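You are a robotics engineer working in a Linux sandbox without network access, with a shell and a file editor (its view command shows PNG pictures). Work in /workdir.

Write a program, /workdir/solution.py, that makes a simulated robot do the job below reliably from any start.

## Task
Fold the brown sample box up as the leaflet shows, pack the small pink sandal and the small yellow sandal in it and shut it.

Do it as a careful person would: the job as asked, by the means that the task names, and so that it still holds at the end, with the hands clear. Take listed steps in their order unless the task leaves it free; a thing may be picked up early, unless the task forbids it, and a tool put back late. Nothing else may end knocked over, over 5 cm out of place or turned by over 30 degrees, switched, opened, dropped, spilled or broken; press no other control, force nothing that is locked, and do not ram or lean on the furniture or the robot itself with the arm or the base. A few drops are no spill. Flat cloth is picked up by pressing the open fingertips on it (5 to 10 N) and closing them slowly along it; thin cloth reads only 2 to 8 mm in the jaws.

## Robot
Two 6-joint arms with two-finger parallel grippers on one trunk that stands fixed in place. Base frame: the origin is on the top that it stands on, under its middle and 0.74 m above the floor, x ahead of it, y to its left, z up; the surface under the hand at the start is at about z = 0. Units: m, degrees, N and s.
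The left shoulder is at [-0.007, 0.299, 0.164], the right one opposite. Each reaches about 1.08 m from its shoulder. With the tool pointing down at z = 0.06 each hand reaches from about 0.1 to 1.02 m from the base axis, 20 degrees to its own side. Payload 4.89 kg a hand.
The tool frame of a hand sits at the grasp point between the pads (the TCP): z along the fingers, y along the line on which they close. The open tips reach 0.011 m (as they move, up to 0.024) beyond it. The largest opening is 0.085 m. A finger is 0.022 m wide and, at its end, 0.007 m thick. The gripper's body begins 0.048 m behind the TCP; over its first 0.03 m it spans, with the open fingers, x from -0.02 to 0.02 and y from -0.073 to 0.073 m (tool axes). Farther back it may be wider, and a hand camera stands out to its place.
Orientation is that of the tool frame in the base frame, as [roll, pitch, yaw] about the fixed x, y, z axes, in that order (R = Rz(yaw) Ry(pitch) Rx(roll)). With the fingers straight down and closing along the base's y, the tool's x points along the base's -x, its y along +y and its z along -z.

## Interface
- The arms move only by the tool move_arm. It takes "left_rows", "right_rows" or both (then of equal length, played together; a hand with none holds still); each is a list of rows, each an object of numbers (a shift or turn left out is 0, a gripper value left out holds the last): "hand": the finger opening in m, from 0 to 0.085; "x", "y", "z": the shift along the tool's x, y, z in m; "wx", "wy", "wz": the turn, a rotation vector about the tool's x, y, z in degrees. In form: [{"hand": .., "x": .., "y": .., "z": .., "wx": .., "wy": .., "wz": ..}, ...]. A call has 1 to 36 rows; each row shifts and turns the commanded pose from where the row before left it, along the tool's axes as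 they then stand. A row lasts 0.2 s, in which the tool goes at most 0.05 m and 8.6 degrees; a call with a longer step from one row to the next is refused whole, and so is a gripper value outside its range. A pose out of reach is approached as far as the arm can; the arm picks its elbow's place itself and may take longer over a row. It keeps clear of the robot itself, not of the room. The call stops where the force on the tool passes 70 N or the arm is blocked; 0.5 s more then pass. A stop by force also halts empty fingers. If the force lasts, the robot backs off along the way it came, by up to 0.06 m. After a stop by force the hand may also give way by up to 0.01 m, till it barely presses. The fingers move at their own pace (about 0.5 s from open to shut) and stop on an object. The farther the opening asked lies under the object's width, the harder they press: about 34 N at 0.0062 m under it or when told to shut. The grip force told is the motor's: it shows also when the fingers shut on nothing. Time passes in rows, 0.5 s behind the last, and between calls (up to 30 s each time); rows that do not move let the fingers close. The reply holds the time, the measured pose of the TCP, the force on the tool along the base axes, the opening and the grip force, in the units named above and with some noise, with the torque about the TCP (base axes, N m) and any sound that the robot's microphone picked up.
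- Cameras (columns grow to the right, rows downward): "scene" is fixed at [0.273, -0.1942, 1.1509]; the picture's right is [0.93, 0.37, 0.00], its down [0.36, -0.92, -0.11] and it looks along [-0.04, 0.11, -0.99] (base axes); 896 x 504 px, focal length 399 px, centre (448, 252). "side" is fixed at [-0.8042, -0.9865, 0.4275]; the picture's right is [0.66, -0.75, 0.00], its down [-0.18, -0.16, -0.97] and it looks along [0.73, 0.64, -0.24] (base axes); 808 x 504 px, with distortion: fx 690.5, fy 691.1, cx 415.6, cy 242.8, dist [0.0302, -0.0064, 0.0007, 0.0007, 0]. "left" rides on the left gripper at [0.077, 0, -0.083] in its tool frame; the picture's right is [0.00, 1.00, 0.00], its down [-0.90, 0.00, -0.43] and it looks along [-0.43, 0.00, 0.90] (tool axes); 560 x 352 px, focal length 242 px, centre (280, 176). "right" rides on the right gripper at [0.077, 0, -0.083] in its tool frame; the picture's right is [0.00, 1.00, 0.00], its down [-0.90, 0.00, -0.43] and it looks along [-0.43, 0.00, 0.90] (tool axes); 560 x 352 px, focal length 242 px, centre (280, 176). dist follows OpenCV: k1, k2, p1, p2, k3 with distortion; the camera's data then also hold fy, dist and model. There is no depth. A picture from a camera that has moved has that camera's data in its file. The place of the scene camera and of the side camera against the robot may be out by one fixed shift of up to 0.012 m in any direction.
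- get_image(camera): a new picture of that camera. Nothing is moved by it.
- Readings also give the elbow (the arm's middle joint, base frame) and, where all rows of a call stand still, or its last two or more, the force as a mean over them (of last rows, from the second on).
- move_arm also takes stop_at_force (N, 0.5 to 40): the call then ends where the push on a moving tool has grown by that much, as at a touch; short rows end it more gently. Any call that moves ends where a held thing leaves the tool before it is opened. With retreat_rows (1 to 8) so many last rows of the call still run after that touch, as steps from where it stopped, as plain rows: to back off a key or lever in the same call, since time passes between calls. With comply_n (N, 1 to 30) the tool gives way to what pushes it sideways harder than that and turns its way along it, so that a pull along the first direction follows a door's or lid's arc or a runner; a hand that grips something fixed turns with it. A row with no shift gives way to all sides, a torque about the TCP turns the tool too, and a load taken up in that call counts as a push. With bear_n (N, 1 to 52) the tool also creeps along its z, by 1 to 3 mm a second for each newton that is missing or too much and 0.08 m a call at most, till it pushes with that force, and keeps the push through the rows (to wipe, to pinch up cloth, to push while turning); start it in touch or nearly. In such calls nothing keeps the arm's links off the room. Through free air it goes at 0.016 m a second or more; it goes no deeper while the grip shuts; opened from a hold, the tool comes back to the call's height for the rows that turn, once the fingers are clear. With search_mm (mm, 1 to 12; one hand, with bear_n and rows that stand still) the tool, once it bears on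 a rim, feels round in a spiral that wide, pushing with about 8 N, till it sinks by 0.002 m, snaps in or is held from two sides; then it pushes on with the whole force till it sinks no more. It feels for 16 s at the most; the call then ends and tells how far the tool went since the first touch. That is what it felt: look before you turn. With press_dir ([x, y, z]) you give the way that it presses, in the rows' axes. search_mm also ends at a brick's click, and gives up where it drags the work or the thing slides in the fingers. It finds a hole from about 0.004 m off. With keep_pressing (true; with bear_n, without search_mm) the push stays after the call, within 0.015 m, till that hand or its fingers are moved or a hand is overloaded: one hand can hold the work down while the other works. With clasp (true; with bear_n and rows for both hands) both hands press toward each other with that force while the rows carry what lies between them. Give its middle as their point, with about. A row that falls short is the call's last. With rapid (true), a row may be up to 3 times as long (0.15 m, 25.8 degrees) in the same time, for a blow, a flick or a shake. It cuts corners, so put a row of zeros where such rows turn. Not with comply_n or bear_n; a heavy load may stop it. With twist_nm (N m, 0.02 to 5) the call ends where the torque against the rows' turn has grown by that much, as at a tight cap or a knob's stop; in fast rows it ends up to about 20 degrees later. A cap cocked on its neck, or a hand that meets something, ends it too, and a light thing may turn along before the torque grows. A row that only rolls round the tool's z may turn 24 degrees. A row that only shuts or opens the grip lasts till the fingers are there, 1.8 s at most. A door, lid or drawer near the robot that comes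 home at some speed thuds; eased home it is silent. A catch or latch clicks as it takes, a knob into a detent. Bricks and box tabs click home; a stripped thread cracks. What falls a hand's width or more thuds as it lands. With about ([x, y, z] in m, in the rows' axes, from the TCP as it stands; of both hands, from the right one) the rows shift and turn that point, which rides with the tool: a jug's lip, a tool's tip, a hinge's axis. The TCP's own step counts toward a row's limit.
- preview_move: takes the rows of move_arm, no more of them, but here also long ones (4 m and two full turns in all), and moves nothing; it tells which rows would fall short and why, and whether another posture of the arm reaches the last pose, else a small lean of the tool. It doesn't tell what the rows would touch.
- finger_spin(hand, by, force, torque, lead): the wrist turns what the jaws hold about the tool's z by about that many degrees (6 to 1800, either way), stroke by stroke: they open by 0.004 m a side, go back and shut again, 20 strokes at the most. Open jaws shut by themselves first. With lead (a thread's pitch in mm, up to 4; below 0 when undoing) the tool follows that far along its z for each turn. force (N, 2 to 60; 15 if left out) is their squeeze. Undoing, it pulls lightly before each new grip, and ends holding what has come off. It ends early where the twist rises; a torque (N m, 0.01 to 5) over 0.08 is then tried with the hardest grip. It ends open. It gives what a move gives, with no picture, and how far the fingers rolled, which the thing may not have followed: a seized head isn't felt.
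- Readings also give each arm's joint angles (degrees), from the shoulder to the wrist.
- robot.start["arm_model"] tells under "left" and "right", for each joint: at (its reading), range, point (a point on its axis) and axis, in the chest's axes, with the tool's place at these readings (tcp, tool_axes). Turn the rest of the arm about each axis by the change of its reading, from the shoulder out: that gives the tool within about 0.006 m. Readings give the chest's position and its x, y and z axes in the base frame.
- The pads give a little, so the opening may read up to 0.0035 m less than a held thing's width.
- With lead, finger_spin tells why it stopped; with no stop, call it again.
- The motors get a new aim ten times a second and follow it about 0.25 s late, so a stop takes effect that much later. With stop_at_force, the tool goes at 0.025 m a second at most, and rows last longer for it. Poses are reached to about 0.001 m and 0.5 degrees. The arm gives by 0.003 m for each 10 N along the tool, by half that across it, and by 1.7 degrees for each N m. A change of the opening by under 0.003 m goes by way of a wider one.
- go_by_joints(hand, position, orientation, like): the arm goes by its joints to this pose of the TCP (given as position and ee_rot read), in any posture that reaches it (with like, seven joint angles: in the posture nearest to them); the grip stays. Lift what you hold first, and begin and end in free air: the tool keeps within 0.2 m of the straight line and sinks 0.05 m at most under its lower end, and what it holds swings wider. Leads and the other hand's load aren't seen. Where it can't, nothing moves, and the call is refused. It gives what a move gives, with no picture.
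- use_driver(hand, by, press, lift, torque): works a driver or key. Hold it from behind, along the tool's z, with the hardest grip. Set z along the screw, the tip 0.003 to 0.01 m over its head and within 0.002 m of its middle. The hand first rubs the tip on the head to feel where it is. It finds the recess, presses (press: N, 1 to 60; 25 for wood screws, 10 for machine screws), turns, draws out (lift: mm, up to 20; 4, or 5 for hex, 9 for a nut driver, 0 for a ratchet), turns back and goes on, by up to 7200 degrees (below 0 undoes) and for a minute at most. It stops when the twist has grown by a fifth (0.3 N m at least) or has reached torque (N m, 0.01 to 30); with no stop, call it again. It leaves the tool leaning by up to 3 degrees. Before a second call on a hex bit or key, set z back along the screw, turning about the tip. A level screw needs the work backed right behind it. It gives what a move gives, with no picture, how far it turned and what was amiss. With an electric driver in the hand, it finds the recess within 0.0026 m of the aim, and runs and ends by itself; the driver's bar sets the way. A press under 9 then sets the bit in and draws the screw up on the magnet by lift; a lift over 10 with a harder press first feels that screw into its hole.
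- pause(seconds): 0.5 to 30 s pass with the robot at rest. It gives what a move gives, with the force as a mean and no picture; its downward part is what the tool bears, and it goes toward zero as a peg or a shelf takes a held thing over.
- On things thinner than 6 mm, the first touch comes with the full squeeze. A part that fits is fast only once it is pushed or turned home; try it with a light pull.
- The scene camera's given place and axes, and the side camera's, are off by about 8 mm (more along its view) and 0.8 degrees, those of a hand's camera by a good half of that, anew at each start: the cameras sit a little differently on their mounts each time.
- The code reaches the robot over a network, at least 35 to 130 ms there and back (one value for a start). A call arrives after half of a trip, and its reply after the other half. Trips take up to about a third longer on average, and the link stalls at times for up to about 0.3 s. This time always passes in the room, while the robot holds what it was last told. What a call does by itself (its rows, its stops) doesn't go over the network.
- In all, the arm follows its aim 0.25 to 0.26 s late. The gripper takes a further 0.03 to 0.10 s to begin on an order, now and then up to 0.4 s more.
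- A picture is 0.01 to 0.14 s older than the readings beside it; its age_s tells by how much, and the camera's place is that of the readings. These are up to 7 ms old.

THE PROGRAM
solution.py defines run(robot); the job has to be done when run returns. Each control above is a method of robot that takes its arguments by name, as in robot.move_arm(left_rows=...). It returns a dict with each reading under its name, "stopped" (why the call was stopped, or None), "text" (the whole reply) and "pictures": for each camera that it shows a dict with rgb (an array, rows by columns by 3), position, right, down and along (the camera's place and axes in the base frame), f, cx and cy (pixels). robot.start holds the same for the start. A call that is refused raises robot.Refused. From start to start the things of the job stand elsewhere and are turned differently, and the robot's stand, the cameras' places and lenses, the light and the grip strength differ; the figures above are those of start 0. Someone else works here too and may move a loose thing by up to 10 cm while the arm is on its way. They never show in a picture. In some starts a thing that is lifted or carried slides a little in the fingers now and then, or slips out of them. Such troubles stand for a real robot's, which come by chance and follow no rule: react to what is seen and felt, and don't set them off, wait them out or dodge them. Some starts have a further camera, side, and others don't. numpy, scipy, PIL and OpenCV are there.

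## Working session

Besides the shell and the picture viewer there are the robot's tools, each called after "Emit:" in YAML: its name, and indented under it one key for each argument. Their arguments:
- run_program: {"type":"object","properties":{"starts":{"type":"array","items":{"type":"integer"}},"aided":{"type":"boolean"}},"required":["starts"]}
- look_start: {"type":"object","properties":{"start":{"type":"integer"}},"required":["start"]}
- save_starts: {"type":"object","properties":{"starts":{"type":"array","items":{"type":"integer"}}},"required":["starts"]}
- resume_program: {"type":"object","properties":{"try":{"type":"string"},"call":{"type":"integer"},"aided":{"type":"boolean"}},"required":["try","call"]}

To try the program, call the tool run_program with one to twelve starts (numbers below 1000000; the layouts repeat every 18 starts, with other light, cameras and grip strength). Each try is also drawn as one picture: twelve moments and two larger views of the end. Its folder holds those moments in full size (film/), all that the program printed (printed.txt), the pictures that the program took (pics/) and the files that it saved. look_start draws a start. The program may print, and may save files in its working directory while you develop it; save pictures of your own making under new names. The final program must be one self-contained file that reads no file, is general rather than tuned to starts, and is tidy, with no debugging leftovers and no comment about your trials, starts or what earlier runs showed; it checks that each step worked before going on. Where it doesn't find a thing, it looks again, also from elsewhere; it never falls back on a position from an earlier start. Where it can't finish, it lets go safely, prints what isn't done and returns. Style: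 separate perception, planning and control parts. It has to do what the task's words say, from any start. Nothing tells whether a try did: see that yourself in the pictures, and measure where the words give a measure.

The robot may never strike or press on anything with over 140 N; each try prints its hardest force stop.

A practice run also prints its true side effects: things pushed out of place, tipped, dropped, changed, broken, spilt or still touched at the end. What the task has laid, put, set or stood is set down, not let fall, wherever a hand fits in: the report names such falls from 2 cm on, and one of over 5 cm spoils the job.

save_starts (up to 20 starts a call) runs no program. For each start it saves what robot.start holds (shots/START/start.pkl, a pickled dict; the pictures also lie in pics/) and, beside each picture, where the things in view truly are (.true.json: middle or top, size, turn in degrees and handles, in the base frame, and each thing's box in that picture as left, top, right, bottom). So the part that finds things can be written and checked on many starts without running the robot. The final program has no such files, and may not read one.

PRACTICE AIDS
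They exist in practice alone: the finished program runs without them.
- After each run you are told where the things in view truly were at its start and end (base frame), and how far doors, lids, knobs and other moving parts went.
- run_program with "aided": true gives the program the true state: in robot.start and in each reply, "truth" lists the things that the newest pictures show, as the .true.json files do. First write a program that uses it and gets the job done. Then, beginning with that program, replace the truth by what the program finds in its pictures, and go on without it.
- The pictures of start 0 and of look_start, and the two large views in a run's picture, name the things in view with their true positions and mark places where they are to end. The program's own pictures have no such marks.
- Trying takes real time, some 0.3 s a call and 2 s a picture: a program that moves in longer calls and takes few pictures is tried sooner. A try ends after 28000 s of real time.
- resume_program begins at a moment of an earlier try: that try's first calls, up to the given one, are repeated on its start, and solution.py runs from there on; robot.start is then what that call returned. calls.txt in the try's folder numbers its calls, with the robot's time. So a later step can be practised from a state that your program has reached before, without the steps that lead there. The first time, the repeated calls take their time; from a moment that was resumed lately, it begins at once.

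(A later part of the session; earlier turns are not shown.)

```bash
cd /workdir; wc -l src/*; cat src/e_fold.py
```

```text
    83 src/a_base.py
    90 src/a_things.py
   325 src/a_vision.py
   147 src/b_kin.py
   243 src/c_plan.py
    66 src/d_view.py
   235 src/e_fold.py
    76 src/f_pack.py
   144 src/i_ctrl.py
   505 src/j_job.py
    83 src/z_dev.py
  1997 total

# ----------------------------------------------------------------------------------------------
# Planning: the folds
# ----------------------------------------------------------------------------------------------

SIDE_FOLD, EAR_FOLD, WING_FOLD, FLAP_FOLD = 174, 165, 178, 120
EAR_GRIP, GUIDE_V, FLAP_REST, TUCK_GAP = (0.053, 0.034), 0.0745, 62, 23.5
FINGER, LEDGE, RAKE = 0.0065, (0.0145, 0.009), -4


class Crease:
    """A crease that lies on the table, with the panel that hangs on it."""

    def __init__(self, middle, out, reach):
        self.middle, self.out, self.reach = middle + CARD / 2 * UP, out, reach
        self.along = cross(UP, out)

    def ray(self, angle):
        return cosd(angle) * self.out + sind(angle) * UP

    def point(self, angle, radius, along=0.0):
        return self.middle + along * self.along + radius * self.ray(angle)

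    def grasp(self, angle, along, camera, opening, radius=0.05):
        return self.point(angle, radius, along), frame(-self.ray(angle), camera * self.along), opening


def side_crease(box, side):
    return Crease(box.at(side * HALF_U, 0), side * box.u, WALL + 0.0005)


def behind(angle):
    """Where upright closed fingertips stand from the spot that they touch on a panel at that angle."""
    share = np.interp(angle, (115, 150), (1, 0))
    return FINGER + share * (LEDGE[0] - FINGER), -share * LEDGE[1]


class Stroke:
    """Closed fingertips on a flat panel: they push on its edge while it rises, then on its back."""

    def __init__(self, crease, along, yaw, lean):
        self.crease, self.along, self.lean = crease, along, lean
        self.axes = pointing_down(azimuth(crease.out) + yaw)
        self.start = self.at(crease.reach + FINGER + 0.009, 0.006, RAKE)

    def at(self, out, up, lean=0.0, along=None):
        """The fingertips that far out from the crease and over the table."""
        crease = self.crease
        tip = crease.point(0, out, self.along if along is None else along) + (up - CARD / 2) * UP
        return tip_pose(tip, turn(crease.along, lean) @ self.axes)

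    def prise(self, radius, depth):
        """The arc on which friction takes the edge along."""
        return [self.at(radius * cosd(angle) + FINGER, radius * sind(angle) - depth, RAKE)
                for angle in (3, 7, 13, 20, 28, 36, 44, 52, 60, 68)]

    def pose(self, angle):
        reach = self.crease.reach
        if angle <= 90:
            return self.at(reach * cosd(angle) + LEDGE[0] - 0.002, max(0.002, reach * sind(angle) - 0.019))
        out, up = behind(angle)
        return self.at((reach - 0.008) * cosd(angle) + out - 0.002, (reach - 0.008) * sind(angle) + up,
                       self.lean * np.interp(angle, (90, 135), (0, 1)),
                       np.interp(angle, (90, 150), (self.along, np.clip(self.along, -0.055, 0.055))))

    def arc(self, first, last, size):
        return [self.pose(angle) for angle in steps(first, last, size)]


def strokes(crease, places, last):
    """The ways to fold a flat panel over; places tells, for each place along its edge, the ways to pin the card."""
    for along, holds in places.items():
        for lean in (0, 25):
            for yaw in (90, -90):
                stroke = Stroke(crease, along, yaw, lean)
                yield lean * 2e-4, [raised(stroke.start, 0.085), stroke.start] + stroke.arc(45, last, 45), holds, stroke


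def side_strokes(box, side, last):
    crease = side_crease(box, side)
    return strokes(crease, {along: pins([crease.point(0, -depth, along) + CARD / 2 * UP for depth in (0.12, 0.15, 0.18)])
                            for along in (0.0, -0.04, 0.04, -0.07, 0.07)}, last)


def wing_strokes(box, side, last):
    holds = pins([box.at(-side * u, v, CARD) for u in (0.02, 0.06) for v in (-0.175, -0.23, -0.28)])
    holds += pins([box.at(-side * u, -0.12, CARD) for u in (-0.02, 0.02)], 0.004)
    return strokes(Crease(box.at(side * WING_U, -0.2425), side * box.u, WING), dict.fromkeys((0.0, 0.025, -0.025), holds), last)


def flap_strokes(box, last):
    holds = pins([box.at(u, v, CARD) for u in (0.0, 0.05, -0.05) for v in (-0.165, -0.195)])
    return strokes(Crease(box.at(0, FLAP_V), -box.v, FLAP), dict.fromkeys((0.0, 0.03, -0.03, 0.055, -0.055), holds), last)


def ear_twists(box, side, end, first):
    """An ear is grasped from above and turned round its upright crease, lifted a little where it passes the flat wall's edge."""
    corner, out = box.at(side * HALF_U, end * EAR_V, EAR_GRIP[1]), side * box.u
    holds = pins([box.at(u, v, CARD) for u, v in ((0, 0.18), (0.08, 0.19), (-0.08, 0.19), (-side * 0.04, -end * 0.03),
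                                                  (0, -0.18), (0.08, -0.22), (0.12, -0.25), (0.07, -0.335))])
    for lean in (0, 15, -15):
        for camera in (1, -1):
            path = []
            for angle in (first, *steps(first, EAR_FOLD, 20)):
                ray = cosd(angle) * end * box.v - sind(angle) * out
                lift = bool(path) * np.interp(angle, (30, 70), (5, 0))
                axes = frame(-cosd(lean - lift) * UP - sind(lean - lift) * ray, camera * ray)
                radius = EAR_GRIP[0] - 0.01 * sind(lean) - EAR_GRIP[1] * sind(lift)
                path.append(tip_pose(corner + radius * ray + EAR_GRIP[0] * sind(lift) * UP, axes))
            yield abs(lean) * 2e-4, [backed(opened(path[0], 0.035), 0.06), *path[::2], path[-1]], holds, path


class FrontStroke(Stroke):
    """Leaning fingertips get under the inner wall, so that it takes the front wall up with it."""

    def pose(self, angle):
        front, length = np.interp(angle, (50, 145), (0, 90)), INNER_V - 0.002 - HALF_V
        if angle + self.lean <= 90:
            radius, out, up = self.crease.reach, LEDGE[0] - 0.002, -0.019
        else:
            radius, out, up = np.interp(angle, (65, 130), (self.crease.reach - 0.01, 0.03)), *behind(angle + self.lean)
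        return self.at(length * (cosd(front) - 1) + radius * cosd(angle) + out * cosd(self.lean) + up * sind(self.lean),
                       max(0.005, CARD + length * sind(front) + radius * sind(angle) - out * sind(self.lean) + up * cosd(self.lean)),
                       self.lean)


def front_rolls(box):
    """One finger pushes the inner wall on till the front wall stands; the other gets behind that, and the jaws roll it in."""
    crease = Crease(box.at(0, INNER_V - 0.002), box.v, WALL)
    holds = pins([box.at(u, v, CARD) for u in (0.0, 0.035, -0.035) for v in (-0.03, -0.05)])
    for along in (0.02, 0.03):
        stroke = FrontStroke(crease, along, 90, 25)
        position, axes, _ = stroke.pose(160)
        tip, outward = position + tip_reach(0) * axes[:, 2], crease.ray(-stroke.lean)
        roll = [tip_pose(tip + opening / 2 * outward, axes, opening) for opening in (0.013, 0.026, 0.04, 0.04)]
        roll += [tip_pose(box.at(-along, outer, z) - opening / 2 * crease.ray(-lean), turn(crease.along, lean) @ stroke.axes, opening)
                 for outer, z, lean, opening in ((0.088, 0.052, stroke.lean, 0.04), (0.089, 0.05, 0, 0.037), (0.088, 0.04, 0, 0.032),
                                                 (0.088, 0.03, 0, 0.025), (0.088, 0.025, 0, 0.016))]
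        iron = [tip_pose(box.at(-along, v, z), stroke.axes) for v, z in ((0.16, 0.12), (0.07, 0.12), (0.07, 0.06), (0.1, 0.04),
                                                                         (0.17, 0.03), (0.195, CARD), (0.195, 0.09), (0.22, 0.09))]
        path = [raised(stroke.start, 0.085), stroke.start, *stroke.arc(-30, 150, 45), roll[4], roll[-1]]
        yield along - 0.02, path, holds, (stroke, iron, roll)


def rim_presses(box, side):
    """Closed fingertips on the rolled front wall's top, toward that side."""
    for u in (0.05, 0.065, 0.08):
        for lean in (0, 15, 30):
            for yaw in (0, 90, 180, 270):
                axes = pointing_down(box.angle + yaw, side * lean, box.angle)
                heel = (0.011 if yaw % 180 == 0 else FINGER) * sind(lean)
                pose = tip_pose(box.at(side * u, EAR_V - 0.003, RIM + heel), axes)
                yield lean * 1e-4 + u * 0.03, [raised(pose, 0.03), pose]


def lid_point(box, swing, along, far):
    """A point of the lid, far from its crease, when it has swung that much; the back wall goes first."""
    crease = Crease(box.at(0, -HALF_V), -box.v, 0)
    hinge = crease.point(min(90, 0.97 * swing), -LID_V - HALF_V, along)
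    return hinge + far * crease.ray(swing), crease


def lid_sweep(box, first, last):
    """The room that the lid, its wings and its flap pass through, as capsules."""
    lines = []
    for swing in (first, *steps(first, last, 12)):
        corner, crease = lid_point(box, swing, 0, LID)
        middle, front = (lid_point(box, swing, 0, far)[0] for far in (0.06, 0.136))
        inward = WING * crease.ray(swing + 90)
        lines += [(point - half * box.u, point + half * box.u) for point, half in
                  ((corner, 0.09), (corner + FLAP * crease.ray(swing + FLAP_REST), 0.078), (middle, 0.09))]
        lines += [(middle + inward + side * WING_U * box.u, front + inward + side * WING_U * box.u) for side in (1, -1)]
    return [(*line, 0.004) for line in lines]


def lid_lifts(box, ajar, packed):
    """The lid is taken by a wing and stood up with the back wall, so that both stay ajar."""
    holds = pins([sandal.at(-0.035, 0, CARD + SOLE_TOP) for sandal in packed]
                 or [box.at(u, v, CARD) for u in (0.0, 0.05, -0.05) for v in (0.0, 0.035)])
    for side in (1, -1):
        for first, last in ((55, 140), (55, 125), (70, 135), (90, 135)):
            for camera in (1, -1):
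                path = []
                for swing in np.linspace(ajar, 90, 13):
                    point, crease = lid_point(box, swing, side * WING_U, 0.1)
                    lean = first + (last - first) * swing / 90
                    path.append((point + 0.033 * crease.ray(swing + 90), frame(-crease.ray(lean), camera * crease.ray(lean + 90)), 0.0))
                yield (90 - last + first) * 1e-4 + (camera < 0) * 0.004, [backed(opened(path[0], 0.04), 0.06), *path[::4]], holds, path


def straddle(box, along, axes, gap):
    """Open jaws with one fingertip behind the back wall and the other on the lid, which gapes that much."""
    forward = axes[:, 1] * np.sign(axes[:, 1] @ box.v)
    reach = 0.085 * forward @ box.v
    front = box.at(along, reach - HALF_V - CARD / 2, RIM + (reach - CARD / 2) * sind(gap) / cosd(gap))
    return tip_pose(front - 0.0425 * forward, axes, 0.085)


def lid_pushes(box):
    """The fingers get behind the lid that is ajar and push it over, till they straddle its crease."""
    holds = pins([box.at(u, EAR_V, RIM) for u in (0.095, -0.095)])
    for along in (0.0, 0.025, -0.025, 0.05, -0.05):
        for first in (0, 15):
            for last in (35, 30):
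                for camera in (1, -1):
                    path = []
                    for swing in (18, *steps(18, 135, 6.5)):
                        back = np.interp(swing, (40, 120), (first, last))
                        axes = turn(box.u, back) @ frame(-UP, camera * box.u)
                        corner, crease = lid_point(box, swing, along, LID)
                        if swing < 90 - back:
                            path.append(touching(corner + 0.03 * axes[:, 2] - 0.008 * box.v, crease.ray(-back), axes))
                        else:
                            spot = corner - np.interp(swing, (105, 135), (0.03, 0.05)) * crease.ray(swing)
                            path.append(touching(spot + 0.004 * crease.ray(swing - 90), crease.ray(swing - 90), axes))
                    path.insert(0, (path[0][0] - 0.025 * box.v, *path[0][1:]))
                    forward = turn(box.u, last) @ box.v
                    for opening in (0.02, 0.04, 0.06, 0.085):
                        position, _, before = path[-1]
                        path.append(tip_pose(position + tip_reach(before) * axes[:, 2] - (opening - before) / 2 * forward, axes, opening))
                    tuck = straddle(box, along, axes, TUCK_GAP)
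                    path += [(tuck[0] - 0.008 * box.v + 0.012 * UP, *tuck[1:]), (tuck[0] - 0.005 * box.v, *tuck[1:]), tuck]
                    yield ((35 - last) * 8e-4 + abs(along) * 0.05, [backed(path[0], 0.1), *path[::4], straddle(box, along, axes, 0)],
                           holds, (path, along))


def flap_shoves(box, along):
    """The fingers' narrow side pushes the flap's edge in over the front wall."""
    for aside in (0, 15, -15):
        for camera in (1, -1):
            start, middle, end = (
                tip_pose(box.at(along, v + TIPS[0], RIM + 0.004 + TIPS[1] * abs(sind(aside))),
                         turn(box.v, aside) @ turn(box.u, -forward) @ frame(-UP, camera * box.v))
                for v, forward in ((0.125, 0), (0.092, 0), (GUIDE_V, 10)))
            yield abs(aside) * 1e-4 + (camera < 0) * 0.1, [raised(start, 0.05), start, middle, end]
```

```bash
cd /workdir; cat src/j_job.py
```

```text
# ----------------------------------------------------------------------------------------------
# Control: the folds
# ----------------------------------------------------------------------------------------------

def prise_edge(arms, hand, stroke):
    """Pushes on a flat panel's edge and takes it along upward, so that it stays ajar."""
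    radius, depth = stroke.crease.reach + 0.006, 0.0025
    arms.settle(hand, stroke.start)
    for _ in range(3):
        if arms.move(hand, stroke.at(radius + FINGER, -depth, RAKE), step=0.004):
            return
        if arms.force(hand)[2] > 5:
            break
        depth += (8 - arms.force(hand)[2]) / 3500
    ground = arms.pose(hand)[0][2]
    radius -= 0.008
    for _ in range(6):
        if arms.move(hand, stroke.at(radius + FINGER, -depth, RAKE), step=0.004) or arms.pose(hand)[0][2] > ground + 0.0018:
            return
        felt = arms.force(hand) @ stroke.crease.out
        if felt > 10:
            break
        radius -= min(0.0035, (13 - felt) / 2000)
    arms.move(hand, *stroke.prise(radius, depth))


def raise_panel(arms, hand, hold, stroke, angle):
    """Prises a panel ajar if it is flat, then takes it with the fingers' backs till it stands."""
    holder, ajar = OTHER[hand], angle > 12
    for _ in range(6):
        if not ajar:
            prise_edge(arms, hand, stroke)
        arms.must(hand, raised(stroke.start, max(arms.aim[hand][0][2] - stroke.start[0][2], 0.0)), stroke.start, step=0.02)
        arms.move(hand, stroke.pose(15), *stroke.arc(15, 85, 7), settle=3)
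        ajar = arms.force(hand)[2] > 8
        if not ajar and (angle > 40 or arms.force(hand) @ stroke.crease.out > 1.2):
            return
        if arms.force(holder)[2] < 25:
            arms.bear_down(holder, hold, 40)
        if not ajar:
            arms.must(hand, raised(stroke.start, 0.04))
    raise Failed("the fingertips don't catch the panel's edge")


def fold_over(arms, hand, hold, stroke, angle, last):
    """Folds a panel far enough over that it springs back to where it belongs."""
    arms.pin(OTHER[hand], hold, 40)
    raise_panel(arms, hand, hold, stroke, angle)
    arms.must(hand, *stroke.arc(85, last - 25, 7), *stroke.arc(last - 25, last, 4), settle=3)
    arms.must(hand, *stroke.arc(last, 50, 12), raised(stroke.pose(50), 0.07))
    arms.unpin(OTHER[hand], hold)


def pinch(arms, hand, what):
    if not 0.0012 < arms.grip(hand, 0.0, 3) < 0.007:
        raise Failed(f"the jaws missed {what}")


def twist_ear(arms, hand, hold, path, dwell):
    """Turns an ear far enough in that it springs back to where it belongs; tells whether it stayed in the jaws."""
    arms.pin(OTHER[hand], hold, 30)
    arms.must(hand, opened(path[0], 0.035))
    pinch(arms, hand, "the ear")
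    arms.must(hand, *path[1:], swing=8.4, settle=dwell)
    kept, clear = arms.width(hand) > 0.0012, opened(path[-4], 0.035)
    arms.must(hand, *path[-2:-5:-1], swing=8.4)
    arms.must(hand, clear, clear, clear, backed(clear, 0.06))
    arms.unpin(OTHER[hand], hold)
    return kept


def roll_front(arms, hand, hold, stroke, iron, roll, angle):
    """Rolls the front wall over the ears and keeps it in the jaws. If it is bent already, it is smoothed out first."""
    arms.pin(OTHER[hand], hold, 40)
    if angle > 55:
        arms.must(hand, *iron, step=0.02)
    raise_panel(arms, hand, hold, stroke, angle)
    arms.must(hand, *stroke.arc(85, 160, 6))
    arms.must(hand, *roll, step=0.006)
    if not 0.006 < arms.grip(hand, 0.004, 3) < 0.026:
        raise Failed("the front wall isn't between the jaws")
    arms.unpin(OTHER[hand], hold)


def press_tabs(arms, hand, rim, tabs):
    """Presses on the front wall till its tabs click home, and stays on it lightly; tells how many did."""
    clicks = 0
    arms.must(hand, raised(rim, 0.004))
    for depth in np.arange(0.004, 0.028, 0.003):
        stopped = arms.move(hand, raised(rim, -depth), step=0.004)
        clicks += arms.reading["text"].count("click")
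        if stopped or clicks >= tabs or arms.force(hand)[2] > 58:
            break
    arms.must(hand, (arms.pose(hand)[0] - 0.003 * UP, *rim[1:]))
    return clicks


def lift_lid(arms, hand, hold, path):
    arms.pin(OTHER[hand], hold, 35)
    arms.must(hand, opened(path[0], 0.04))
    pinch(arms, hand, "the lid's wing")
    arms.must(hand, *path[1:], settle=23)
    clear = opened(path[6], 0.04)
    arms.must(hand, *path[-2:5:-1])
    arms.must(hand, clear, clear, clear, backed(clear, 0.06))
    arms.unpin(OTHER[hand], hold)


def push_lid(arms, hand, hold, path):
    arms.pin(OTHER[hand], hold, 25)
    arms.must(hand, *path[:-7])
    arms.must(hand, *path[-7:-3], step=0.01)
    arms.must(hand, *path[-3:], step=0.01)
    arms.unpin(OTHER[hand], hold)


def tuck_flap(arms, hand, box, along, shove):
    """The hand that straddles the lid presses it home while the other guides the flap in."""
    axes, (over, start, middle, end) = arms.aim[hand][1], shove
    arms.must(OTHER[hand], start)
    arms.must(OTHER[hand], middle, end, step=0.006)
    arms.must(hand, straddle(box, along, axes, 11), step=0.003)
    arms.must(OTHER[hand], raised(start, 0.003), over)
    arms.must(hand, straddle(box, along, axes, -3), step=0.003, settle=3)
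    position, _, opening = arms.aim[hand]
    clear = (position - 0.006 * box.v + 0.004 * UP, axes, opening)
    arms.must(hand, clear, raised(clear, 0.1))


# ----------------------------------------------------------------------------------------------
# Control: the job
# ----------------------------------------------------------------------------------------------

TRIES = 5
SHUT = {"back": 89.0, "lid": 92.0, "flap": 88.0}


def chosen(scored, what):
    if scored[1] is None:
        raise Failed(f"no room to {what}")
    return scored[1]


class Job:
    """What is known of the box, the sandals and the table, and the steps of the work."""

    def __init__(self, robot):
        self.robot, self.arms = robot, Arms(robot)
        self.mounts, self.heaps = np.zeros(MOUNT_DOUBT.shape), None
        self.box, self.angles, self.clicks = None, dict(FLAT), 0
        self.sandals, self.packed = {}, {}
        self.guesses, self.tried, self.barred = [{}], [], None

    def room(self, box=None, without=None, lid=None):
        """The room with the box at that place, without a sandal, and with the lid's sweep between two angles."""
        if self.heaps is None:
            return Room(floor=0.17)
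        box, swing = box or self.box, self.angles["back"] + self.angles["lid"]
        ends, up = panel_edges(box, self.angles)
        lid = lid or (swing > 12 and (swing - 7, swing + 7))
        sandals = [sandal for colour, sandal in self.sandals.items() if colour != without] + (self.contents(box) if without else [])
        return Room(self.heaps, [part for sandal in sandals for part in sandal_parts(sandal)],
                    [(*edge, CARD / 2) for edge in ends[up]] + (lid_sweep(box, *lid) if lid else []))

    def contents(self, box):
        """Where the packed sandals lie, with the box at that place."""
        return [Place(*box.at(*sandal.origin)[:2], box.angle + sandal.angle) for sandal in self.packed.values()]

    def views(self, *cameras):
        return [View(name, self.robot.get_image(camera=name)["pictures"][name], self.mounts) for name in cameras]

    def hover(self, options, what, hands=HANDS):
        """Brings a hand to the start of the best option, with the other out of its way; returns that hand and the option's number."""
        room = self.room()
        hand, number, other = chosen(plan_alone(room, options, self.arms.stands(room, hands)), what)
        self.arms.reach(room, {hand: options[number][1][0], OTHER[hand]: other})
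        return hand, number

    def peer(self, target, distance, yaw, hands=HANDS):
        """Takes a hand's camera to where it sees the target; returns its view."""
        room, options = self.room(), list(viewpoints(target, distance, yaw))
        options = [(cost, path) for cost, path in options if room.margin(Postures.along(hands[0], path), True).min() > 0] or options
        return self.views(self.hover(options, "look", hands)[0])[0]

    def survey(self):
        """Finds the box, the cameras' mounts, the sandals and the free part of the table."""
        self.mounts[:] = 0
        views = self.views(*CAMERAS)
        target = search_box(views, FLAT, *WORK_AREA, range(0, 360, 4)).at(0.02, 0.02)
        for hand in HANDS[::-1]:
            self.arms.reach(self.room(), {OTHER[hand]: RESTS[OTHER[hand]][-1]})
            views += [self.peer(target, distance, yaw, (hand,)) for distance, yaw in ((0.36, 180), (0.3, -90), (0.27, 0))]
            views += self.views("scene")
        fit = Fit(views, search_box(views[3:], FLAT, *WORK_AREA, range(0, 360, 4)), FLAT, calibrate=True)
        if not fit.sound:
            raise Failed("the flat box isn't seen")
        self.box = fit.box
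        views += [self.peer(vec(0.16, 0.14, 0), 0.34, 0, ("left",)), *self.views("scene")]
        self.spot_sandals(views[-2:])
        self.heaps = find_heaps(views, self.box, self.sandals.values())

    def spot_sandals(self, views):
        """Notes where the sandals lie, if their straps aren't where they were."""
        for colour in set(COLOURS) - set(self.packed):
            known = self.sandals.get(colour)
            seen = known if known and shows_sandal(views, colour, known) else search_sandal(views, colour, *WORK_AREA)
            if seen and not (known and np.linalg.norm(seen.at(0.03, 0) - known.at(0.03, 0)) < 0.012):
                self.sandals[colour] = seen

    def find_sandal(self, colour):
        """Looks for a sandal near its last place, then all over the work area."""
        targets = [self.sandals[colour].origin] if colour in self.sandals else []
        targets += [vec(0.16, 0.14, 0), self.box.origin, vec(0.3, 0.05, 0), vec(0.08, 0.1, 0), vec(0.3, -0.3, 0)]
        for count, target in enumerate(targets):
            sandal = search_sandal([self.peer(target, 0.34, 90 * count), *self.views("scene")], colour, *WORK_AREA)
            if sandal:
                self.sandals[colour] = sandal
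                return
        raise Failed(f"the {colour} sandal isn't seen")

    def look(self):
        """Finds the box and its creases' angles again, from other viewpoints too if need be."""
        views = self.views(*CAMERAS)
        self.spot_sandals(views)
        for yaw in (180, -90, 0, 90, None):
            fit = track_box(views, self.box, self.angles, self.guesses)
            if fit.sound:
                self.box, self.angles, self.guesses = fit.box, fit.angles, [{}]
                return
            if yaw is not None:
                views = [*views[-2:], self.peer(fit.box.origin, 0.42, yaw), *self.views("scene")]
        raise Failed("the box isn't seen")

    def look_again(self):
        """Looks just before the hands touch the box."""
        before, aims = self.box, dict(self.arms.aim)
        self.look()
        if not self.box.near(before, 0.012, 4):
            raise Failed("the box isn't where it was")
        self.arms.reach(self.room(), aims)

    def persist(self, what, done, action, tries=TRIES):
        """Does a step till it is seen to be done."""
        self.tried, unsure = [], False
        for left in range(tries, -1, -1):
            try:
                if unsure:
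                    self.look()
                    unsure = False
                if done():
                    return
                if left:
                    action()
            except (Failed, self.robot.Refused) as trouble:
                print(f"Trouble with the step '{what}': {trouble}")
                self.arms.let_go()
                unsure = self.heaps is not None
        raise Failed(what)

    def drag(self, goal):
        options = list(drag_paths(self.box, goal, drag_load(self.box, self.heaps)))
        hand, number = self.hover(options, "slide the blank")
        self.look_again()
        _, start, end = options[number][1]
        self.arms.pin(hand, start, 14)
        shift = end[0] - start[0]
        shares = steps(0, 1, 1 / min(30, max(1, np.linalg.norm(shift) / 0.005)))
        self.arms.push(hand, -UP, 14, [share * shift for share in (*shares, 1, 1)])
        self.box = goal
        self.arms.settle(hand, raised(self.arms.aim[hand], 0.12))
        self.look()

    def overlap(self, boxes):
        return Room(self.heaps).crowding(boxes, self.angles)[1]

    def pull_clear(self):
        """Slides the flat blank out from under what lies on it."""
        for colour in COLOURS:
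            self.clear_away(colour)
        places = places_round(self.box, 0.1, (0,))
        self.drag(places[np.argmin(self.overlap(places))])

    def carry(self, goal):
        """Slides the box to the goal, or as far toward it as one grasp allows."""
        arms, room, sides = self.arms, self.room(), [side for side in (1, -1) if self.angles["side", side] > 60]
        route = plan_route(room, self.box, goal, self.angles)
        while len(route) > 1 and plan_alone(room, carry_paths(self.box, route, sides), arms.stands(room))[0] < 0:
            route = route[:len(route) * 2 // 3]
        hand, number = self.hover(list(carry_paths(self.box, route, sides)), "move the box")
        self.look_again()
        path = list(carry_paths(self.box, route, sides))[number][1]
        arms.must(hand, path[1])
        arms.must(hand, path[2], path[3], step=0.008, settle=2)
        if arms.width(hand) < 0.0012:
            raise Failed("the jaws missed the side wall")
        self.box = route[-1]
        arms.must(hand, *path[4:], settle=1)
        position, axes, _ = arms.aim[hand]
        clear = (position + 0.016 * np.sign(self.box.local(position)[0]) * self.box.u, axes, 0.07)
        arms.must(hand, (position, axes, 0.035), (position, axes, 0.035), clear, clear, backed(clear, 0.07))

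    def bring(self, place, options, sweep, lid, hands):
        """Moves the box to the place, or near it, where the panels have room to swing and the arms to work."""
        flat = max(self.angles["side", 1], self.angles["side", -1]) < 60
        places = places_round(self.box, 0.1, (0,)) if flat else places_round(place or self.box, 0.03, (0, 8, -8))
        if not flat and self.box.near(places[0], 0.012, 5):
            places.insert(0, self.box)
        high = np.max([self.room().crowding(places, {**self.angles, **angles})[0] for angles in sweep], 0)
        low, best = self.room().crowding(places, self.angles)[1], (HOPELESS, None)
        for i in np.argsort(np.maximum(high - 0.004, 0) + np.maximum(low - low[0] - 0.01, 0), kind="stable")[:20]:
            best = max(best, (plan_pair(self.room(places[i], lid=lid), options(places[i]), hands)[0], places[i]), key=lambda scored: scored[0])
            if best[0] >= FAIR:
                break
        goal = chosen(best, "work on the box")
        for _ in range(4):
            if self.box.near(goal, 0.008, 180 if flat else 2):
                return
            (self.drag if flat else self.carry)(goal)

    def set_up(self, place, options, sweep=({},), lid=None, hands=HANDS):
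        """Gets the box and both hands ready for one of the options; returns the working hand, the other's hold and the detail."""
        for colour in COLOURS:
            self.clear_away(colour)
        self.bring(place, options, sweep, lid, hands)
        ways = list(options(self.box))
        hand, number, hold = chosen(plan_pair(self.room(lid=lid), ways, hands, self.tried[:-1]), "work on the box")
        self.tried.append((hand, number))
        self.arms.reach(self.room(), {hand: ways[number][1][0], OTHER[hand]: backed(ways[number][2][hold][1], HOVER)})
        self.look_again()
        _, _, holds, detail = list(options(self.box))[number]
        return hand, holds[hold][1], detail

    def expect(self, *guesses):
        """Tells the next look how the creases may stand; they may also be as they were."""
        self.guesses = [*guesses, {}]

    def fold_panel(self, crease, place, options, last, *guesses):
        sweep = [{crease: angle} for angle in (14, 45, 90, last - 30)]
        hand, hold, stroke = self.set_up(place, lambda box: options(box, last), sweep)
        self.expect(*guesses, {crease: 30.0})
        fold_over(self.arms, hand, hold, stroke, self.angles[crease], last)
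        self.look()

    def fold_side(self, side, place):
        self.fold_panel(("side", side), place, lambda box, last: side_strokes(box, side, last), SIDE_FOLD,
                        {("side", side): 90.0, ("ear", side, 1): -39.0, ("ear", side, -1): -39.0})

    def fold_wing(self, side, place):
        self.fold_panel(("wing", side), place, lambda box, last: wing_strokes(box, side, last), WING_FOLD, {("wing", side): 90.0})

    def fold_flap(self, place):
        self.fold_panel("flap", place, flap_strokes, FLAP_FOLD, {"flap": float(FLAP_REST)})

    def fold_ear(self, side, end, place):
        ear = ("ear", side, end)
        hand, hold, path = self.set_up(place, lambda box: ear_twists(box, side, end, self.angles[ear]))
        self.expect({ear: 90.0}, {ear: 20.0})
        if not twist_ear(self.arms, hand, hold, path, 24 if end < 0 else 5):
            self.expect({ear: 45.0}, {ear: 15.0})
        self.look()

    def fold_front(self, place):
        arms = self.arms
        hand, hold, detail = self.set_up(place, front_rolls, [{"inner": 90}, {"front": 45, "inner": 90}], hands=("left",))
        self.expect({"front": 90.0, "top": 85.0, "inner": 95.0}, {"front": 50.0, "top": 35.0, "inner": 65.0},
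                    {"front": 50.0, "top": 3.0, "inner": 54.0}, {"inner": 45.0})
        roll_front(arms, hand, hold, *detail, self.angles["front"] + self.angles["top"] + self.angles["inner"])
        self.press_rim(1, {OTHER[hand]: [arms.aim[hand]]})
        for side in (-1, 1):
            if self.clicks == 1:
                self.press_rim(side, arms.stands(self.room()))

    def press_rim(self, side, stands):
        """Presses the front wall home on one side; the other hand, if it holds the wall, lets go meanwhile."""
        arms, options = self.arms, list(rim_presses(self.box, side))
        hand, number, other = chosen(plan_alone(self.room(), options, stands), "press the tabs home")
        over, rim = options[number][1]
        arms.reach(self.room(), {hand: over, OTHER[hand]: other})
        self.clicks += press_tabs(arms, hand, rim, 2 - self.clicks)
        if other[0][2] < RIM:
            arms.grip(OTHER[hand], 0.035, 3)
            arms.must(OTHER[hand], raised(arms.aim[OTHER[hand]], 0.08), step=0.02)
        arms.must(hand, raised(rim, 0.008), over)
        self.look()

    def raise_back(self, place):
        hand, hold, path = self.set_up(place, lambda box: lid_lifts(box, self.angles["back"] + 0.6 * self.angles["lid"], self.contents(box)),
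                                       lid=(0, 90))
        self.expect({"back": 35.0, "lid": 0.0})
        lift_lid(self.arms, hand, hold, path)
        self.look()

    def shut_lid(self, place):
        arms = self.arms
        if self.angles["back"] + 0.6 * self.angles["lid"] < 24:
            self.raise_back(place)
        hand, hold, (path, along) = self.set_up(place, lid_pushes, lid=(0, 180 - TUCK_GAP), hands=("right",))
        self.expect(SHUT, {"back": 68.0, "lid": 53.0}, {"back": 85.0, "lid": 65.0})
        push_lid(arms, hand, hold, path)
        room, options = self.room(lid=(175 - TUCK_GAP, 180 - TUCK_GAP)), list(flap_shoves(self.box, along))
        shove = options[chosen(plan_alone(room, options, {OTHER[hand]: [arms.aim[hand]]}), "tuck the flap in")[1]][1]
        arms.reach(room, {OTHER[hand]: shove[0]})
        tuck_flap(arms, hand, self.box, along, shove)
        self.robot.pause(seconds=3)
        self.look()

    def move_sandal(self, colour, goals, grips):
        """Takes a sandal to one of the goals and sets it down there; returns False if there is no way to."""
        arms, room, sandal = self.arms, self.room(without=colour), self.sandals[colour]
        choice = plan_transfer(room, sandal, goals, grips, arms.stands(room), self.barred)[1] if goals else None
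        if choice is None:
            return False
        hand, grip, (_, goal, ground), other = choice
        arms.reach(room, {hand: sandal_path(sandal, grip)[0], OTHER[hand]: other})
        seen = search_sandal(self.views(hand), colour, sandal.origin[:2] - 0.03, sandal.origin[:2] + 0.03)
        if seen is None or not seen.near(sandal, 0.02, 12):
            self.find_sandal(colour)
            raise Failed(f"the {colour} sandal isn't where it was")
        over, pick = sandal_path(seen, grip, CARD * (off_blank(self.box, seen.origin) < 0))
        above, place = (opened(pose, 0.01) for pose in sandal_path(goal, grip, ground))
        self.barred = grip.part
        arms.must(hand, raised(pick, 0.06), step=0.025)
        arms.must(hand, pick, step=0.005, stop_at_force=20)
        self.barred = None
        gripped = arms.force(hand)[2] < 6 and arms.grip(hand, 0.01, 3) > 0.02
        if gripped:
            self.carry_sandal(room, hand, opened(over, 0.01), above, place)
            gripped = arms.width(hand) > 0.02
        arms.grip(hand, np.clip(arms.width(hand) + 0.008, pick[2] - 0.006, 0.085), 3)
        arms.must(hand, raised(arms.aim[hand], max(0.0, over[0][2] - arms.aim[hand][0][2])))
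        self.sandals[colour] = gripped and search_sandal(self.views(hand), colour, goal.origin[:2] - 0.05, goal.origin[:2] + 0.05) or seen
        if self.sandals[colour] is seen:
            self.find_sandal(colour)
            raise Failed(f"the jaws missed the {colour} sandal or lost it")
        return True

    def carry_sandal(self, room, hand, over, above, place):
        """Takes what the jaws hold to its place; if the way is barred, it is put back."""
        arms, pick = self.arms, self.arms.aim[hand]
        try:
            arms.must(hand, over, step=0.025)
            if arms.width(hand) > 0.02:
                arms.reach(room, {hand: above}, SANDAL_REACH)
            if arms.width(hand) > 0.02:
                arms.must(hand, raised(place, 0.02), step=0.025)
                arms.move(hand, raised(place, 0.0005), step=0.008)
        except Failed:
            arms.move(hand, raised(arms.aim[hand], over[0][2] - arms.aim[hand][0][2]), over, pick, step=0.025)
            raise

    def park(self, colour, boxes):
        goals = parking_goals(self.room(without=colour), boxes)
        if not self.move_sandal(colour, goals, GRIPS):
            raise Failed(f"no room to put the {colour} sandal aside")

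    def clear_away(self, colour):
        """Puts a sandal aside if it lies where the box will need room."""
        boxes = [self.box, *(WORK_PLACES if self.angles["back"] < 12 else ())]
        for _ in range(0 if colour in self.packed else TRIES):
            if colour not in self.sandals:
                self.find_sandal(colour)
            if room_beside(self.sandals[colour], boxes) > 0.012:
                return
            self.park(colour, boxes)

    def pack(self, colour):
        self.look()
        goals = packing_goals(self.box, self.contents(self.box))
        if self.move_sandal(colour, goals, [grip for grip in GRIPS if abs(grip.lean) < 40 and abs(grip.tilt) < 10]):
            self.look()
            if lies_in(self.box, self.sandals[colour]):
                sandal = self.sandals.pop(colour)
                self.packed[colour] = Place(*self.box.local(sandal.origin)[:2], sandal.angle - self.box.angle)
        else:
            self.park(colour, [self.box])

    def work(self):
        def stands(crease, least):
            return lambda: self.angles[crease] > least

        self.persist("find the box", lambda: self.heaps is not None, self.survey, 3)
        self.persist("pull the blank clear", lambda: self.overlap([self.box])[0] < 0.008, self.pull_clear)
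        self.persist("fold the left side up", stands(("side", 1), 78), lambda: self.fold_side(1, None), 8)
        self.persist("fold the right side up", stands(("side", -1), 78), lambda: self.fold_side(-1, SIDE_PLACE))
        for side, end, place in ((1, 1, SIDE_PLACE), (1, -1, SIDE_PLACE), (-1, 1, SIDE_PLACE), (-1, -1, FRONT_PLACE)):
            self.persist("turn an ear in", stands(("ear", side, end), 70), lambda: self.fold_ear(side, end, place))
        self.persist("roll the front wall in", lambda: self.clicks and self.angles["front"] > 78, lambda: self.fold_front(FRONT_PLACE))
        self.persist("fold the left wing", stands(("wing", 1), 78), lambda: self.fold_wing(1, FLAP_PLACE))
        self.persist("fold the flap", stands("flap", 45), lambda: self.fold_flap(FLAP_PLACE))
        self.persist("fold the right wing", stands(("wing", -1), 78), lambda: self.fold_wing(-1, WING_PLACE))
        self.persist("raise the back wall", stands("back", 27), lambda: self.raise_back(LID_PLACE))
        for colour in COLOURS:
            self.persist(f"pack the {colour} sandal", lambda: colour in self.packed, lambda: self.pack(colour), 8)
        self.persist("shut the lid", lambda: self.angles["back"] + self.angles["lid"] > 172, lambda: self.shut_lid(LID_PLACE))


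def run(robot):
    job = Job(robot)
    try:
        job.work()
        print("The box is folded, packed and shut.")
    except (Failed, robot.Refused) as trouble:
        job.arms.let_go()
        print(f"Not done: {trouble}, and the steps after it.")
```

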